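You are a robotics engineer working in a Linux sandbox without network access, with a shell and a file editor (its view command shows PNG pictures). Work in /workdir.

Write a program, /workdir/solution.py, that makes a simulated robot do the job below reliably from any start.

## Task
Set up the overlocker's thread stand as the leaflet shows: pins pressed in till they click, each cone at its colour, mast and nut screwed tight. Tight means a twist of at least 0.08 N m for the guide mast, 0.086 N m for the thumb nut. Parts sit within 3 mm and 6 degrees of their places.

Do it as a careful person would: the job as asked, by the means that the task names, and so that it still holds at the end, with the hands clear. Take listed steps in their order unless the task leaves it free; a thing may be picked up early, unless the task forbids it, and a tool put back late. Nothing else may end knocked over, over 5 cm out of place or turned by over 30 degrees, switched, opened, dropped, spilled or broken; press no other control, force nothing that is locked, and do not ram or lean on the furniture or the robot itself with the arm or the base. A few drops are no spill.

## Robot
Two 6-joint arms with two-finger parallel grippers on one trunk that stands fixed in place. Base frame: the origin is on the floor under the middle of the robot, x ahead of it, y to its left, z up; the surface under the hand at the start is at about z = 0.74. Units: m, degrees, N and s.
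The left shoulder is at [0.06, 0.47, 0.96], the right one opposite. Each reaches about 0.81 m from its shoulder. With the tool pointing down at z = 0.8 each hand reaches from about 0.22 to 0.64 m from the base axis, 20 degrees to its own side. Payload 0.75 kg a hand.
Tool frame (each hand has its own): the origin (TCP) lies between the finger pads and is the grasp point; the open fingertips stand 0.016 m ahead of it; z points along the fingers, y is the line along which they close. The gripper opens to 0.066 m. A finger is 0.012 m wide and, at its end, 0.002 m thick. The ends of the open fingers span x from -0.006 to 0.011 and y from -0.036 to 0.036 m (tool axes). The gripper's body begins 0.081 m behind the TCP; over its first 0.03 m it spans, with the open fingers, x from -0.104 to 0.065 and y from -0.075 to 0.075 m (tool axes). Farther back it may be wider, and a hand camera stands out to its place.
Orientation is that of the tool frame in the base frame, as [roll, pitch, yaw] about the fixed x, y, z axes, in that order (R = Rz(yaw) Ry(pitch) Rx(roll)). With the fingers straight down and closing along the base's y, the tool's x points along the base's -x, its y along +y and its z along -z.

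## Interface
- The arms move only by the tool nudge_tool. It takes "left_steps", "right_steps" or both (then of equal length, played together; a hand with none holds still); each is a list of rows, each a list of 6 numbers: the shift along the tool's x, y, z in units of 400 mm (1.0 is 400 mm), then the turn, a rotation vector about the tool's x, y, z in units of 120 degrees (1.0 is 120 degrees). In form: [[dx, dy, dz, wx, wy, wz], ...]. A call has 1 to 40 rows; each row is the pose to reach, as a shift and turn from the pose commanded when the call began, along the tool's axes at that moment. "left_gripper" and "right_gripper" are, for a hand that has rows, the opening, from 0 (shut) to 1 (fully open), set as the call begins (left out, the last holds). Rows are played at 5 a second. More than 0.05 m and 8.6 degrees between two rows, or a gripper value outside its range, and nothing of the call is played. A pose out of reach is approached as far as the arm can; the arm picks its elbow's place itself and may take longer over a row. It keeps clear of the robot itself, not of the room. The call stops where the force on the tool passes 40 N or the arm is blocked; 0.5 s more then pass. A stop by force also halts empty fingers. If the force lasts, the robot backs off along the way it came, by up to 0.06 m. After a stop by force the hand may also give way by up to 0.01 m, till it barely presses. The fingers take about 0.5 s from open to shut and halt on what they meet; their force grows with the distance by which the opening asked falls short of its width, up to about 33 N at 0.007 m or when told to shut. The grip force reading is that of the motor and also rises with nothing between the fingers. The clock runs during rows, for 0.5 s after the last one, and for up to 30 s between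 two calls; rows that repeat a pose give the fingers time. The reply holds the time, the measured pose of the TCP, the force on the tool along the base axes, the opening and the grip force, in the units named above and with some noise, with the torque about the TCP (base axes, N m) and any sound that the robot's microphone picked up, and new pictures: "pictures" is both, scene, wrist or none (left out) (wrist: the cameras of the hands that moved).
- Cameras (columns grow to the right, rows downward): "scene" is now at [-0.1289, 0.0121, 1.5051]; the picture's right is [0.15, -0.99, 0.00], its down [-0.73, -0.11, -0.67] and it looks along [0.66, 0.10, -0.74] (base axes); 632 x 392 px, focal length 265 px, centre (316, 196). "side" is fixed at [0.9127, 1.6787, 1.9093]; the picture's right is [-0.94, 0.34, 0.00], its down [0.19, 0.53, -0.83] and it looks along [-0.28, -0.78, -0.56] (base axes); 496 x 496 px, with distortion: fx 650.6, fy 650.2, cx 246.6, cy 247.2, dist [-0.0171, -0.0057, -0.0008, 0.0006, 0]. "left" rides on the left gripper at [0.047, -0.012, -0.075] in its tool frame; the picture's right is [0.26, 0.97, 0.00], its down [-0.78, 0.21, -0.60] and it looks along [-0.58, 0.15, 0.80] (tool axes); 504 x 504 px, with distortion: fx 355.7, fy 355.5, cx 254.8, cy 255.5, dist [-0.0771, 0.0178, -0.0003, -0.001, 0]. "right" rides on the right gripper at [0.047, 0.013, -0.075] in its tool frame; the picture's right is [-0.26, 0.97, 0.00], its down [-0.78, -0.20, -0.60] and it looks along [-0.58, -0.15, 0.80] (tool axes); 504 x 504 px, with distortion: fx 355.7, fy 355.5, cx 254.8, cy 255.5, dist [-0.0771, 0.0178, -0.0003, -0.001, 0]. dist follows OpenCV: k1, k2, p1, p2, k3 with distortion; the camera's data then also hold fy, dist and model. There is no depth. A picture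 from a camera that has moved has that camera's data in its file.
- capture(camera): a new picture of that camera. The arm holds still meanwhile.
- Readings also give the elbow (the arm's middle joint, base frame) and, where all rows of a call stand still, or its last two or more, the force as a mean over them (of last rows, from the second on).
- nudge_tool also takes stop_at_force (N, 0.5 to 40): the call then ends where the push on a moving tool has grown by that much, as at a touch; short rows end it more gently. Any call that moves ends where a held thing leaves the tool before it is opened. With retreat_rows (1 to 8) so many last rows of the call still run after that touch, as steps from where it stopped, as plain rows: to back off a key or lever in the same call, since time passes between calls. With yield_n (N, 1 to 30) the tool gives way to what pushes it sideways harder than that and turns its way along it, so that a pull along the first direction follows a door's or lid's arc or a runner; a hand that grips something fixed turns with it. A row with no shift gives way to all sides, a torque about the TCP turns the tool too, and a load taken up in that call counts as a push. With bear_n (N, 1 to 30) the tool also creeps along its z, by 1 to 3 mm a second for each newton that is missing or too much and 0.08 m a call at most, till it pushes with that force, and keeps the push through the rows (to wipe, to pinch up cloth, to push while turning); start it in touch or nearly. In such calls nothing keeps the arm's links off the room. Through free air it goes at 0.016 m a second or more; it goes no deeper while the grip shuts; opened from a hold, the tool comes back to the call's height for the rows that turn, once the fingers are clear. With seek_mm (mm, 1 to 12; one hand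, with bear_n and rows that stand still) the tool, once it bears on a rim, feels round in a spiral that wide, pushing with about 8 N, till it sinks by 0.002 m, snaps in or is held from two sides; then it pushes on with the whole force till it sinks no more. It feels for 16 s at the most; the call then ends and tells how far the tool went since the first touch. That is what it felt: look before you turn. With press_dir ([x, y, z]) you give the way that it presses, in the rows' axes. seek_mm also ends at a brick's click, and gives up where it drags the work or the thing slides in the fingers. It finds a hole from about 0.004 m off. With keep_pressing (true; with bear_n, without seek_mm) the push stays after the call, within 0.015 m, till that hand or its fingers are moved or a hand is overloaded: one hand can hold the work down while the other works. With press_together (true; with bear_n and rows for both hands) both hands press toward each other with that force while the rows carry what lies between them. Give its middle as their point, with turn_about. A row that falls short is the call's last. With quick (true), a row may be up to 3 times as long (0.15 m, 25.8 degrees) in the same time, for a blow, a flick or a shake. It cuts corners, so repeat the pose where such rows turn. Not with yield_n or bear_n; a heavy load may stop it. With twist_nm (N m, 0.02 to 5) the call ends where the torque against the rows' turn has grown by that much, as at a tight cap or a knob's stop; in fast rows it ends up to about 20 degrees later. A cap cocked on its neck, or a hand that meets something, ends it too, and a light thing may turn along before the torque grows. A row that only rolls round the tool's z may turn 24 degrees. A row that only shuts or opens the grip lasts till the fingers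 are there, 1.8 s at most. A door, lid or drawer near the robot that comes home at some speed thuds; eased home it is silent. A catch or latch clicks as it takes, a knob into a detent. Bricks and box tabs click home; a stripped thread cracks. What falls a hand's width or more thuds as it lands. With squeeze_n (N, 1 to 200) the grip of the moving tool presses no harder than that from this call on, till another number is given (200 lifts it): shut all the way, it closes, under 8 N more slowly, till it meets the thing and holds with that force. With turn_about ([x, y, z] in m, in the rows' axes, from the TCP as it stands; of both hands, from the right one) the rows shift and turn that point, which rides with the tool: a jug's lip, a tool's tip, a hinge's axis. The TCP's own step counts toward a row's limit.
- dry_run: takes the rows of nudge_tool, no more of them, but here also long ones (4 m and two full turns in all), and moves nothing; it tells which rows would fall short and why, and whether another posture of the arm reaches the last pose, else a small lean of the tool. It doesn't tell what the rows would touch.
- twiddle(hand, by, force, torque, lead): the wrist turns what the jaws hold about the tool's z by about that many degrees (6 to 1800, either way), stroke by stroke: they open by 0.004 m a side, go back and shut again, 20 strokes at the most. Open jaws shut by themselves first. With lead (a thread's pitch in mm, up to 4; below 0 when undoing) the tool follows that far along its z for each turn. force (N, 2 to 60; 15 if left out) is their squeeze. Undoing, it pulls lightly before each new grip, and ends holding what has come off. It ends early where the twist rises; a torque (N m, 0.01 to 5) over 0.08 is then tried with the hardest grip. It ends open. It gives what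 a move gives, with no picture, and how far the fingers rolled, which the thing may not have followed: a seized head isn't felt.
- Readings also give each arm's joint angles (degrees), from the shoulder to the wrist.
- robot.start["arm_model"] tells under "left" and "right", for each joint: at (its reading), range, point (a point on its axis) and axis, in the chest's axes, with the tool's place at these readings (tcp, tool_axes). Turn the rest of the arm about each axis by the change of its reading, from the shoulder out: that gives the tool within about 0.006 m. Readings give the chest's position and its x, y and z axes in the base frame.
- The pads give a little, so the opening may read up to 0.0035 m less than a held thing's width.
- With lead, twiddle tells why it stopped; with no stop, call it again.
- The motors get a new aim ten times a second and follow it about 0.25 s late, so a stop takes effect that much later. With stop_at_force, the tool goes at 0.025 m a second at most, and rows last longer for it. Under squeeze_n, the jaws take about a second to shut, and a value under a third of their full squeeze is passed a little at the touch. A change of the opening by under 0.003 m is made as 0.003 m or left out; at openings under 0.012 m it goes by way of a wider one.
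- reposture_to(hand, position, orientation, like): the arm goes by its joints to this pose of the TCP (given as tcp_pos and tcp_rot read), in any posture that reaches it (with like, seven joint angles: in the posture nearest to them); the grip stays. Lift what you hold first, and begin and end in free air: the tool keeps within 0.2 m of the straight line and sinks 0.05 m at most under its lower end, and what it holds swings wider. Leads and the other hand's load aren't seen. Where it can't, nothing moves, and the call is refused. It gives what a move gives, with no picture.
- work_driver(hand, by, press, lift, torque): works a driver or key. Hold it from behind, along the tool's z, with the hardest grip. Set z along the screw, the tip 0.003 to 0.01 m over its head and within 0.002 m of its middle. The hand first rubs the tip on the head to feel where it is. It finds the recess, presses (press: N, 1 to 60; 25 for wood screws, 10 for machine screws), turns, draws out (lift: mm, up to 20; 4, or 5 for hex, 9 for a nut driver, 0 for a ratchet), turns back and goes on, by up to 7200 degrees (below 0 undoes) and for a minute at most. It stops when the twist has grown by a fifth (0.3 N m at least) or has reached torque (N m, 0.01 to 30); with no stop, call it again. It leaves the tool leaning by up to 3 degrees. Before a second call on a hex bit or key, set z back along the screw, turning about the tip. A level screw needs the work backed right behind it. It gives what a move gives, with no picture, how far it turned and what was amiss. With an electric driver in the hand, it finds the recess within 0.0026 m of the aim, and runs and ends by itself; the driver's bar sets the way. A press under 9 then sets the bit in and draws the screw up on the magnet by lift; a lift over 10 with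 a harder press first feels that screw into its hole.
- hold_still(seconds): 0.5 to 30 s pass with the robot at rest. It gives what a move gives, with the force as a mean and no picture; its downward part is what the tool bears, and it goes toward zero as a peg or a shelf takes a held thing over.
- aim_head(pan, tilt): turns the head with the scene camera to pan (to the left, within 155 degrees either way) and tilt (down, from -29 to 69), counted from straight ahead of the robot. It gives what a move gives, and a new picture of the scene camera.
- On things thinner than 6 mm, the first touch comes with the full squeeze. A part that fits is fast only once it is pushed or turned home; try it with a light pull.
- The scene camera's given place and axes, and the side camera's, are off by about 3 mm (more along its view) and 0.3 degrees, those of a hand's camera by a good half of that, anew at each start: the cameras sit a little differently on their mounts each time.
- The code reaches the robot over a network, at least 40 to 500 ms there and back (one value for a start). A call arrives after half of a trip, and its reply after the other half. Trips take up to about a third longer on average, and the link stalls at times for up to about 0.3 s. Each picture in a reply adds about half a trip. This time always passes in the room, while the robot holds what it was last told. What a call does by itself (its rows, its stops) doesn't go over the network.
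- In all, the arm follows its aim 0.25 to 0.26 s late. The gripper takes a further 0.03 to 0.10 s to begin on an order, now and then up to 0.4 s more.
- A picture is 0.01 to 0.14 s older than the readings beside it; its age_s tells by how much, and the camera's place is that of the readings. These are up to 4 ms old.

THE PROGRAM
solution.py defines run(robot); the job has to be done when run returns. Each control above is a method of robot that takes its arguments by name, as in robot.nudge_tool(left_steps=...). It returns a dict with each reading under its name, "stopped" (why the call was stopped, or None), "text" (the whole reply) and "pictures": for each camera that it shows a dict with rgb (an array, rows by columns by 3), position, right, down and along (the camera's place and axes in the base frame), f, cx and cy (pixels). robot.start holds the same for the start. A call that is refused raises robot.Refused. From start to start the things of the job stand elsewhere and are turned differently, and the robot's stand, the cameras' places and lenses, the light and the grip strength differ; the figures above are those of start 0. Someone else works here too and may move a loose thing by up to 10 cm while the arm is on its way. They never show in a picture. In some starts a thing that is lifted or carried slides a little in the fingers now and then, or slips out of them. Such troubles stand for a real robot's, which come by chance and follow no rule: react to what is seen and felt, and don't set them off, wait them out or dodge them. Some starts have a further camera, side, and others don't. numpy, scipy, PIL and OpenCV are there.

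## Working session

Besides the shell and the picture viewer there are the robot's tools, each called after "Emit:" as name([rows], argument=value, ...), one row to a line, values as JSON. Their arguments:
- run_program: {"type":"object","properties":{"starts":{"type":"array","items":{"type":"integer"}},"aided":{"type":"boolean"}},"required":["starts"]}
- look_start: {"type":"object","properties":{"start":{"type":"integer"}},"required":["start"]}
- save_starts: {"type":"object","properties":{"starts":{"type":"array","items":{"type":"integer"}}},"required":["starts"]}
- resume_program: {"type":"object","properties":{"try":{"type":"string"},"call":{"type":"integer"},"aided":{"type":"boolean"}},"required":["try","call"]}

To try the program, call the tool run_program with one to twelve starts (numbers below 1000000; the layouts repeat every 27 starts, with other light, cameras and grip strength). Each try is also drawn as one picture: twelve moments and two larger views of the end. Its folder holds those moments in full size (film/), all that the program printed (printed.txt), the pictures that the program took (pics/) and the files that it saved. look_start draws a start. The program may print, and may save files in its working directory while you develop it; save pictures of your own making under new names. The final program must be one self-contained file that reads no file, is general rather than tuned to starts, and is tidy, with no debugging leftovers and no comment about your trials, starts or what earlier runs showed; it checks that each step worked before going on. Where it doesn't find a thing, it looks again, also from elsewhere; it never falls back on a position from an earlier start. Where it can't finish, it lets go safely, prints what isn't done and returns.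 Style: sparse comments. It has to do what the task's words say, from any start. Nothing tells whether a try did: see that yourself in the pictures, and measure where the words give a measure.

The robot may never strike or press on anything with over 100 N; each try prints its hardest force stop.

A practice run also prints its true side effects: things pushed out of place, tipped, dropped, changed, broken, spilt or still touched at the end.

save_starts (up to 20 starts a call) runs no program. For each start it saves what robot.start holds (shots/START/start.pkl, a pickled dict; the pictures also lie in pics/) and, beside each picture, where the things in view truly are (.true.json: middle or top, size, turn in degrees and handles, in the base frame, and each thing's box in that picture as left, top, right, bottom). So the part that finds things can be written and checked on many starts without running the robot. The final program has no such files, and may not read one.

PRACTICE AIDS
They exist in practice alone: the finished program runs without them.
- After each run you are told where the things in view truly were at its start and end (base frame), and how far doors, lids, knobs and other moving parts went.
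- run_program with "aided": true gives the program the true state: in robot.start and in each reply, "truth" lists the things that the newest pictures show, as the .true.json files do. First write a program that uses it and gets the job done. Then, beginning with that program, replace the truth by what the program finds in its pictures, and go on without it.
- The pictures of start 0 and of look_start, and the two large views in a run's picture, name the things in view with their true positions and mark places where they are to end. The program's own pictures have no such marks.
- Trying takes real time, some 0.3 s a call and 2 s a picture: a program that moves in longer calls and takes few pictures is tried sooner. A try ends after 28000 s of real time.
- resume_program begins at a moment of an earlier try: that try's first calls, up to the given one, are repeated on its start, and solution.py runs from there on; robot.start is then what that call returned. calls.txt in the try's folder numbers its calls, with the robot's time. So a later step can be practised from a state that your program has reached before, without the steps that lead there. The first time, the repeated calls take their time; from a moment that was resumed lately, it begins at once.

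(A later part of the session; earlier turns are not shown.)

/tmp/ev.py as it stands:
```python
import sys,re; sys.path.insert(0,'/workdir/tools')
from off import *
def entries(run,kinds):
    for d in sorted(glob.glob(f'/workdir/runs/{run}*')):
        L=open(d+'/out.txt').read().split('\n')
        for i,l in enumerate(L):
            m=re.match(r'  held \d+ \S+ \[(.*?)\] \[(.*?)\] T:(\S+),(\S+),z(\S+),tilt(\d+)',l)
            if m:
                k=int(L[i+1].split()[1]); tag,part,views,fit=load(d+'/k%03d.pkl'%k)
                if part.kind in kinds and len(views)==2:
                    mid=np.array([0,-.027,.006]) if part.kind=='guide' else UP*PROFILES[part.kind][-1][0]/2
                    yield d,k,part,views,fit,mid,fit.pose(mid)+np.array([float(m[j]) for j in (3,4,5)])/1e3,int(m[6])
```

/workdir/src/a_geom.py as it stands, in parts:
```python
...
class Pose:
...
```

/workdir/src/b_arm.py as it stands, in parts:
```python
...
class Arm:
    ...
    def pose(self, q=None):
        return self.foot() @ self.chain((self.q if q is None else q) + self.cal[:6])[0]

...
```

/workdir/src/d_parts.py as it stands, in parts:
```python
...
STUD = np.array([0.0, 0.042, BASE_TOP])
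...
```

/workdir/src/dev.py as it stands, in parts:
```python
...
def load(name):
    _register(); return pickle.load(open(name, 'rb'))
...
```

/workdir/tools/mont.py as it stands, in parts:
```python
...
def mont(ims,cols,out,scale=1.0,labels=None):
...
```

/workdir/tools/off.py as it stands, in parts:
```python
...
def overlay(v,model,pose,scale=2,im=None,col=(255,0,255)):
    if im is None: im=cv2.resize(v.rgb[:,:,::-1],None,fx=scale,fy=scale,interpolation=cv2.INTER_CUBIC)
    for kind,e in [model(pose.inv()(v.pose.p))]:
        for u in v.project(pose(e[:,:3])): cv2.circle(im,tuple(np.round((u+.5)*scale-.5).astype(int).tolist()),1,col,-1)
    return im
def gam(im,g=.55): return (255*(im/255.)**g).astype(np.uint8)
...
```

```bash
cd /workdir && grep -H "slipped" runs/0[34]*/out.txt | cut -c1-200; grep -H "thud" runs/04*/out.txt | cut -c1-200; for s in 6 14; do grep -B6 -A6 slipped runs/042_start$s/out.txt | grep -v "creep\|kept" | cut -c1-220; done; cat runs/042_start5/printed.txt | tail -20
```

```text
runs/032_start25/out.txt:TROUBLE put mast 1 of 1 in its place : the mast has slipped out of the fingers @ mount/thread/bring/check_hold 64
runs/039_start25/out.txt:TROUBLE put cone 1 of 4 in its place : the yellow cone has slipped out of the fingers @ mount/fetch/set_aside/put_down/bring/move/follow/play/<genexpr>/send 473
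runs/042_start14/out.txt:TROUBLE put guide 1 of 1 in its place : the guide has slipped out of the fingers @ mount/fetch/pick/line/follow/play/<genexpr>/send 1022
runs/042_start5/out.txt:TROUBLE put guide 1 of 1 in its place : the guide has slipped out of the fingers @ mount/thread/bring/move/follow/play/<genexpr>/send 739
runs/042_start6/out.txt:TROUBLE put pin 3 of 4 in its place : the pin has slipped out of the fingers @ mount/fetch/pick/line/follow/play/<genexpr>/send 378
runs/042_start6/out.txt:TROUBLE put holder 1 of 4 in its place : the holder has slipped out of the fingers @ mount/thread/bring/move/follow/play/<genexpr>/send 521
runs/042_start6/out.txt:TROUBLE put holder 2 of 4 in its place : the holder has slipped out of the fingers @ mount/thread/bring/move/follow/play/<genexpr>/send 598
runs/042_start6/out.txt:TROUBLE put holder 2 of 4 in its place : the holder has slipped out of the fingers @ mount/thread/bring/move/follow/play/<genexpr>/send 637
runs/042_start5/out.txt:    HEARD 808 heard: thud
  gripped 0.0065 32.7 [0.85 0.25 0.77]
    HEARD 377 stopped in row 6 (left hand): the held thing left the tool; the commanded pose is now the measured one
TROUBLE put pin 3 of 4 in its place : the pin has slipped out of the fingers @ mount/fetch/pick/line/follow/play/<genexpr>/send 378
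  base found 795 0.99 [ 0.21 -0.26 -0.05]
stock [('pin', [570.0, 361.0]), ('pin', [562.0, 322.0]), ('holder', [589.0, -189.0]), ('holder', [576.0, 31.0]), ('holder', [588.0, 472.0]), ('holder', [299.0, -286.0]), ('yellow cone', [548.0, -410.0]), ('green cone', [
STEP put pin 3 of 4 in its place
fetch pin 0 [0.9] 922.8
pick pin left tilt 25 (63, np.float64(0.85), array([ 0.42, -0.45,  0.38]), 'T:-0.6,0.6,z-0.9,tilt0/0.2')
--
  gripped 0.0364 12.8 [ 0.8   0.36 -0.31]
    HEARD 520 stopped in row 7 (left hand): the held thing left the tool; the commanded pose is now the measured one
TROUBLE put holder 1 of 4 in its place : the holder has slipped out of the fingers @ mount/thread/bring/move/follow/play/<genexpr>/send 521
  base found 794 0.99 [-0.12 -0.03  0.  ]
stock [('holder', [590.0, -188.0]), ('holder', [497.0, 403.0]), ('holder', [576.0, 31.0]), ('holder', [299.0, -286.0]), ('yellow cone', [548.0, -410.0]), ('green cone', [484.0, -297.0]), ('red cone', [376.0, -427.0]), ('
STEP put holder 1 of 4 in its place
fetch holder 1 [2.6] 1184.0
pick holder left tilt 15 (54, np.float64(0.83), array([0.54, 0.04, 0.33]), 'T:-1.1,-0.2,z-0.7,tilt0/0.0')
--
  gripped 0.0369 15.8 [-0.55 -1.49 -1.37]
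    HEARD 597 stopped in row 5 (right hand): the held thing left the tool; the commanded pose is now the measured one
TROUBLE put holder 2 of 4 in its place : the holder has slipped out of the fingers @ mount/thread/bring/move/follow/play/<genexpr>/send 598
  base found 719 0.99 [0.22 0.12 0.  ]
stock [('holder', [590.0, -189.0]), ('holder', [314.0, -245.0]), ('holder', [576.0, 31.0]), ('yellow cone', [548.0, -410.0]), ('green cone', [484.0, -297.0]), ('red cone', [375.0, -427.0]), ('blue cone', [572.0, -269.0])
STEP put holder 2 of 4 in its place
fetch holder 2 [2.6] 1341.8
pick holder right tilt 15 (55, np.float64(0.85), array([0.89, 0.3 , 0.15]), 'T:0.3,-0.5,z-0.2,tilt0/0.0')
--
  gripped 0.0371 15.8 [-0.3  -0.91 -0.74]
    HEARD 636 stopped in row 7 (right hand): the held thing left the tool; the commanded pose is now the measured one
TROUBLE put holder 2 of 4 in its place : the holder has slipped out of the fingers @ mount/thread/bring/move/follow/play/<genexpr>/send 637
  base found 722 1.0 [-0.02 -0.07 -0.02]
stock [('holder', [590.0, -189.0]), ('holder', [576.0, 30.0]), ('holder', [340.0, -166.0]), ('yellow cone', [548.0, -410.0]), ('green cone', [484.0, -297.0]), ('red cone', [376.0, -427.0]), ('blue cone', [572.0, -269.0])
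STEP put holder 2 of 4 in its place
fetch holder 2 [2.4] 1432.6
pick holder right tilt 15 (52, np.float64(0.8), array([0.37, 0.61, 0.07]), 'T:0.1,-0.0,z-0.3,tilt0/0.0')
  gripped 0.0148 31.1 [ 1.27  0.01 -0.57]
    HEARD 1021 stopped in row 8 (left hand): the held thing left the tool; the commanded pose is now the measured one
TROUBLE put guide 1 of 1 in its place : the guide has slipped out of the fingers @ mount/fetch/pick/line/follow/play/<genexpr>/send 1022
  base found 443 1.0 [-0.2   0.15  0.04]
stock [('guide', [499.0, 356.0]), ('nut', [292.0, -187.0])]
STEP put guide 1 of 1 in its place
fetch guide 0 [2.3] 2024.6
pick guide left tilt 5 (182, np.float64(0.84), array([ 0.21, -0.06,  1.12]), 'T:-2.5,0.2,z-0.5,tilt0/0.1 yaw-38')
```

```bash
cd /workdir && for s in 1 4 5 6 7 10 12 14 16; do awk '/^drag/{if(d)print d, "->", h; d=$0; h=""} /haul/{h=$2" "$3} /^shift/{if(d)print d,"->",h; d=""; print "   ", $2,$3}' runs/042_start$s/out.txt | tr '\n' ';' | cut -c1-700; echo; done; for k in guide nut holder; do echo $k; for s in 1 4 6 7 10 12 14; do awk "/^STEP/{f=0} /STEP put $k 1/{f=1} f&&/anchor/{printf \"%s%s/%s \", substr(\$2,1,1),\$3,\$4} f&&/^pick/{printf \"[%s] \", \$3} f&&/  try/{printf \"| \"}" runs/042_start$s/out.txt; echo; done; done
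```

```text
    79.2 15.9;drag 4.0 right [-0.12  0.02 -0.  ] 5 -> ;    154.0 33.6;drag 4.3 right [-0.19  0.04 -0.  ] 5 -> 186 1;    45.0 11.2;drag 4.0 left [ 0.03  0.14 -0.  ] 30 -> 141 0;    16.3 6.5;drag 1.8 left [ 0.01  0.03 -0.  ] 5 -> 29 4;    8.8 6.4;drag 0.6 left [-0.    0.01 -0.  ] 1 -> 3 1;    8.0 5.7;drag 0.6 left [-0.    0.01 -0.  ] 1 -> 3 1;    7.1 5.0;drag 0.6 left [-0.    0.01 -0.  ] 1 -> 2 1;    6.6 [];

    34.3 0.2;drag 1.1 left [-0.11  0.02 -0.  ] 15 -> 108 0;    0.7 [];

    11.6 0.1;drag 0.2 left [-0.02  0.06 -0.  ] 1 -> 56 1;    0.3 [];

    52.8 1.7;drag 7.3 left [-0.13  0.04 -0.  ] 40 -> 129 -1;    12.3 2.7;drag 2.9 left [ 0.04  0.12 -0.  ] 15 -> ;    65.9 1.8;drag 6.3 left [-0.05  0.17 -0.  ] 40 -> 171 0;    3.3 0.2;drag 0.8 left [ 0.    0.03 -0.  ] 1 -> 28 4;    0.6 [];

    68.0 0.3;drag 5.3 left [-0.13  0.12 -0.  ] 35 -> 171 0;    1.1 [];

    103.5 0.0;    103.4 0.0;drag 3.1 left [-0.1   0.11 -0.  ] 30 -> 143 0;    0.4 [];

    81.7 0.4;drag 3.6 left [-0.1  0.1 -0. ] 25 -> 135 0;    1.2 [];

    131.8 2.4;drag 5.4 left [-0.14  0.08 -0.  ] 35 -> 159 0;    4.1 [];

    43.2 0.0;drag 1.5 left [-0.06  0.1  -0.  ] 20 -> 111 0;    0.4 [];

guide
[left] [left] [left] l51/0.81 r28/0.53 l37/0.71 r40/0.75 | l68/1.0 r0/0.0 
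[left] l7/0.12 r44/0.8 l5/0.08 r36/0.67 | l81/0.96 r0/0.0 
[left] l8/0.12 r26/0.4 l7/0.11 r35/0.55 | l61/0.98 r0/0.0 
[left] l12/0.18 r27/0.42 l16/0.24 r31/0.48 | l68/1.0 r0/0.0 
[left] l0/0.0 r32/0.58 l0/0.0 r39/0.72 | l23/1.0 r0/0.0 
[left] l12/0.18 r20/0.32 l14/0.21 r28/0.45 | l56/0.95 r0/0.0 
[left] [left] l44/0.79 r26/0.42 l40/0.85 r41/0.66 | l71/0.99 r0/0.0 
nut
[right] r20/0.61 l21/0.72 r17/0.61 l20/0.69 r20/0.71 l24/0.83 r16/0.57 l16/0.55 | r0/0.0 l0/0.0 
[right] r20/0.69 l17/0.59 r16/0.55 l19/0.66 | r16/0.55 l14/0.48 r16/0.55 l17/0.59 | r0/0.0 l0/0.0 
[right] r23/0.79 l23/0.82 r19/0.66 l17/0.61 | r0/0.0 l0/0.0 
[right] r17/0.61 l17/0.61 r23/0.82 l22/0.79 | r19/0.68 l17/0.61 r17/0.61 l16/0.57 | r16/0.57 l21/0.75 r17/0.61 l20/0.71 | r17/0.61 l24/0.86 r16/0.57 l22/0.79 | r0/0.0 l0/0.0 
[right] [left] l21/0.6 r23/0.79 l11/0.52 r24/0.83 | l23/1.0 r0/0.0 
[right] r19/0.68 l19/0.66 r10/0.36 l17/0.59 | r0/0.0 l0/0.0 
[right] r16/0.55 l22/0.76 r18/0.62 l17/0.59 | r0/0.0 l0/0.0 
holder
[right] r67/0.96 l58/0.95 r39/0.98 r66/0.96 l60/0.98 | r78/0.95 l56/0.97 
[left] l69/0.97 r60/0.95 l39/0.91 l67/0.94 r55/0.98 | l80/0.96 r48/0.98 
[left] [left] l67/1.0 r132/0.97 l33/0.89 l64/0.96 r126/0.94 | l73/0.96 r115/0.89 
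[right] r67/0.93 l64/0.97 r46/0.98 r67/0.96 l62/0.94 | r85/0.96 l60/0.95 
[left] l57/0.98 r105/0.95 l50/0.98 r99/0.91 | l87/1.0 r97/0.95 
[left] l58/0.95 r55/0.98 l32/1.0 l63/0.97 r34/0.87 | l73/1.0 r15/1.0 
[left] l73/1.0 r61/0.97 l50/0.94 l70/0.97 r53/0.96 | l73/0.99 r67/0.99 l47/0.92 l72/0.96 r53/0.98 | l85/0.97 r40/0.95 
```

```bash
cd /workdir && cat tools/sim.py; cat tools/simall.sh; cat tools/sub.py
```

```text
"""kinematic dry run of the whole job: sim.py layouts.."""
import sys; sys.path.insert(0,'/workdir/tools')
from rooms import *
class F:
    def __init__(s,p): s.pose=p; s.share=1; s.count=99
LOG=[]
def nt(*a):
    if a[0] in('fetch','aside','drag','shift','swing'): LOG.append(a)
off.note=nt; off.keep=lambda *a:None; off.against=lambda *a:''; off.locate=lambda part,*a,**k:F(part.pose)
off.Arm.lag=lambda s,q,w:np.zeros(6); off.Arm.give=lambda s,q,f:np.zeros(6)
class Dry(Job):
    def upd(s):
        for a in s.arms:
            if a.held: a.held.pose=a.pose()@a.hold
    def play(s,commands,**o):
        for a,c in commands.items():
            a.q=c[-1].copy(); s.reply['clock']+=len(c)*.2+.7
            if a.name+'_gripper' in o: a.opening=o[a.name+'_gripper']*OPEN
            s.maxq=max(s.maxq,max(q[2] for q in c))
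        s.upd()
    def follow(s,paths,learn=True,rest=3,**o): return s.play(paths,**o)
    def shift(s,arm,by,rows=2):
        q=arm.solve(arm.pose().moved(by),arm.q)
        if q is None: raise Trouble('reach in shift')
        s.play({arm:[q]})
    def grip(s,arm,width,wait=4,**o): arm.opening=width or s.width
    def look(s,arm): return None
    def sitting(s,part,views): return F(part.pose)
    def look_both(s,arm,w,a=None):
        if w is None and a is not None and arm.held and not s.aside: s.blind.append(arm.held.kind)
        return []
    def measure_hold(s,*a): pass
    def measure_lean(s,arm,pin,views): return pin.pose
    def base_in_place(s,v): return True
    def find_base(s): s.rise()
    def pick(s,arm,part,grip): s.width=HANDLING[part.kind].width; LOG.append(('pick',arm.name[0],round(np.arccos(-grip.axis[2]*.9999)/RAD))); super().pick(arm,part,grip)
    def drag(s,g): s.width=.006; super().drag(g)
    def press(s,*a): return True
    def haul(s,arm,shift): s.play({arm:[arm.solve(arm.pose().moved(shift),arm.q)]})
    def roll(s,arm,angle,step,**o): arm.q[5]=-arm.side*angle; s.reply['text']='snap torque grew'; return True
def go(n):
    J=room(n); J.__class__=Dry; J.reply={'clock':0,'text':'snap','stopped':None,'left_moment':[0,0,1],'right_moment':[0,0,1],'left_grasp_force':0,'right_grasp_force':0}; J.maxq=0; J.blind=[]; J.aside=False
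    class Rb: truth=[]
    J.robot=Rb
    for a in J.arms: a.opening=OPEN; a.held=None
    LOG.clear(); err=''; t=time.time()
    try: whole(J)
    except Trouble as e: err='!! '+str(e)+' @'+'/'.join(f.name for f in traceback.extract_tb(e.__traceback__)[2:])
    out=[]
    for l in LOG:
        if l[0]=='fetch': out.append(f'{l[1][0]}{min(l[3]):.0f}')
        elif l[0]=='pick': out[-1]+=f'{l[1]}{l[2]}'
        elif l[0]=='swing': out.append(f'S{l[1]:.0f}{l[2][0]}{l[4]}')
        elif l[0]=='aside': out.append(f'A{l[1].kind[0]}{l[2]:.0f}')
        elif l[0]=='drag': out.append(f'D{l[1]:.0f}{l[2] and l[2][0]}{norm(l[3] if l[3] is not None else [0])*100:.0f}cm')
    P=J.base.pose
    print(n,'%.2f/%.2f'%tuple(norm((P(STUD)-a.shoulder)[:2]) for a in J.arms),' '.join(out),J.blind or '',err,'%.0fs'%(time.time()-t),flush=True)
    return J
def whole(J):
    J.shift_base()
    for kind,seats in SEATS.items():
        for _ in seats: J.mount(kind)
        if kind in SCREWS: J.width=SCREWS[kind][1]; J.tighten(J.seated(kind)[0])
    g=J.seated('guide')[0]; g.seat=SEATS['guide'][0]@Pose(R=rz(-.55)); J.set_base(J.base.pose)
    pts=g.pose([[x, BAR, GUIDE_TOP] for x in (-0.03, 0, 0.03)]); arm=min(J.arms,key=lambda arm: norm(arm.shoulder - g.pose.p)); J.go_home(J.other(arm))
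    if not J.post(arm, pts, None, OPEN, [p for p in J.parts if p.kind in ("guide", "nut", "mast")], 55 * RAD, 0.24): J.blind.append('look')
    J.swing_guide(g)
    J.rise()
if __name__=='__main__':
    for n in sys.argv[1:]: go(int(n))
export OMP_NUM_THREADS=1 OPENBLAS_NUM_THREADS=1; cd /workdir
python3 tools/sim.py 0 1 2 3 4 5 6 7 8 9 10 11 12 13 > /tmp/s1.txt 2>&1 &
python3 tools/sim.py 14 15 16 17 18 19 20 21 22 23 24 25 26 > /tmp/s2.txt 2>&1; wait; cat /tmp/s1.txt /tmp/s2.txt
def sub(f, a, b, n=1):
    f = '/workdir/' + f; s = open(f).read()
    assert s.count(a) >= 1, (f, a[:70])
    open(f, 'w').write(s.replace(a, b, n))
def cut(f, a, b, new):
    f = '/workdir/' + f; s = open(f).read(); i = s.index(a); j = s.index(b, i) if b else len(s)
    open(f, 'w').write(s[:i] + new + s[j:])
```

```bash
cd /workdir && cat > /tmp/g2.py <<'E'
import sys; sys.path.insert(0,'/tmp')
from ev import *
ims=[]; seen={}
for d,k,part,views,fit,mid,true,tilt in entries('042',('guide',)): seen[d]=(k,part,views,fit,true-fit.pose(mid))
for d in list(seen)[:6]:
    k,part,views,fit,e=seen[d]; J=load(glob.glob(d+'/ck_cone4.pkl')[0]); print(d,k,e*1e3)
    for v in views:
        im=overlay(v,part.model,fit.pose,1); overlay(v,mast_model,J.base.pose@Pose(STUD),1,im,(0,255,0)); ims.append(gam(im[::-1,::-1],.8))
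mont(ims,4,'/workdir/v/a.png',1)
E
python /tmp/g2.py
```

```text
/workdir/runs/042_start1 74 [ 0.5  1.3 -0.2]
/workdir/runs/042_start10 86 [-1.2 -0.3 -1.1]
/workdir/runs/042_start12 68 [ 0.6  0.2 -0.5]
/workdir/runs/042_start14 110 [-0.5 -1.2  0.1]
/workdir/runs/042_start4 80 [-0.6 -0.3 -1. ]
/workdir/runs/042_start5 71 [ 1.4 -0.5 -1. ]
```

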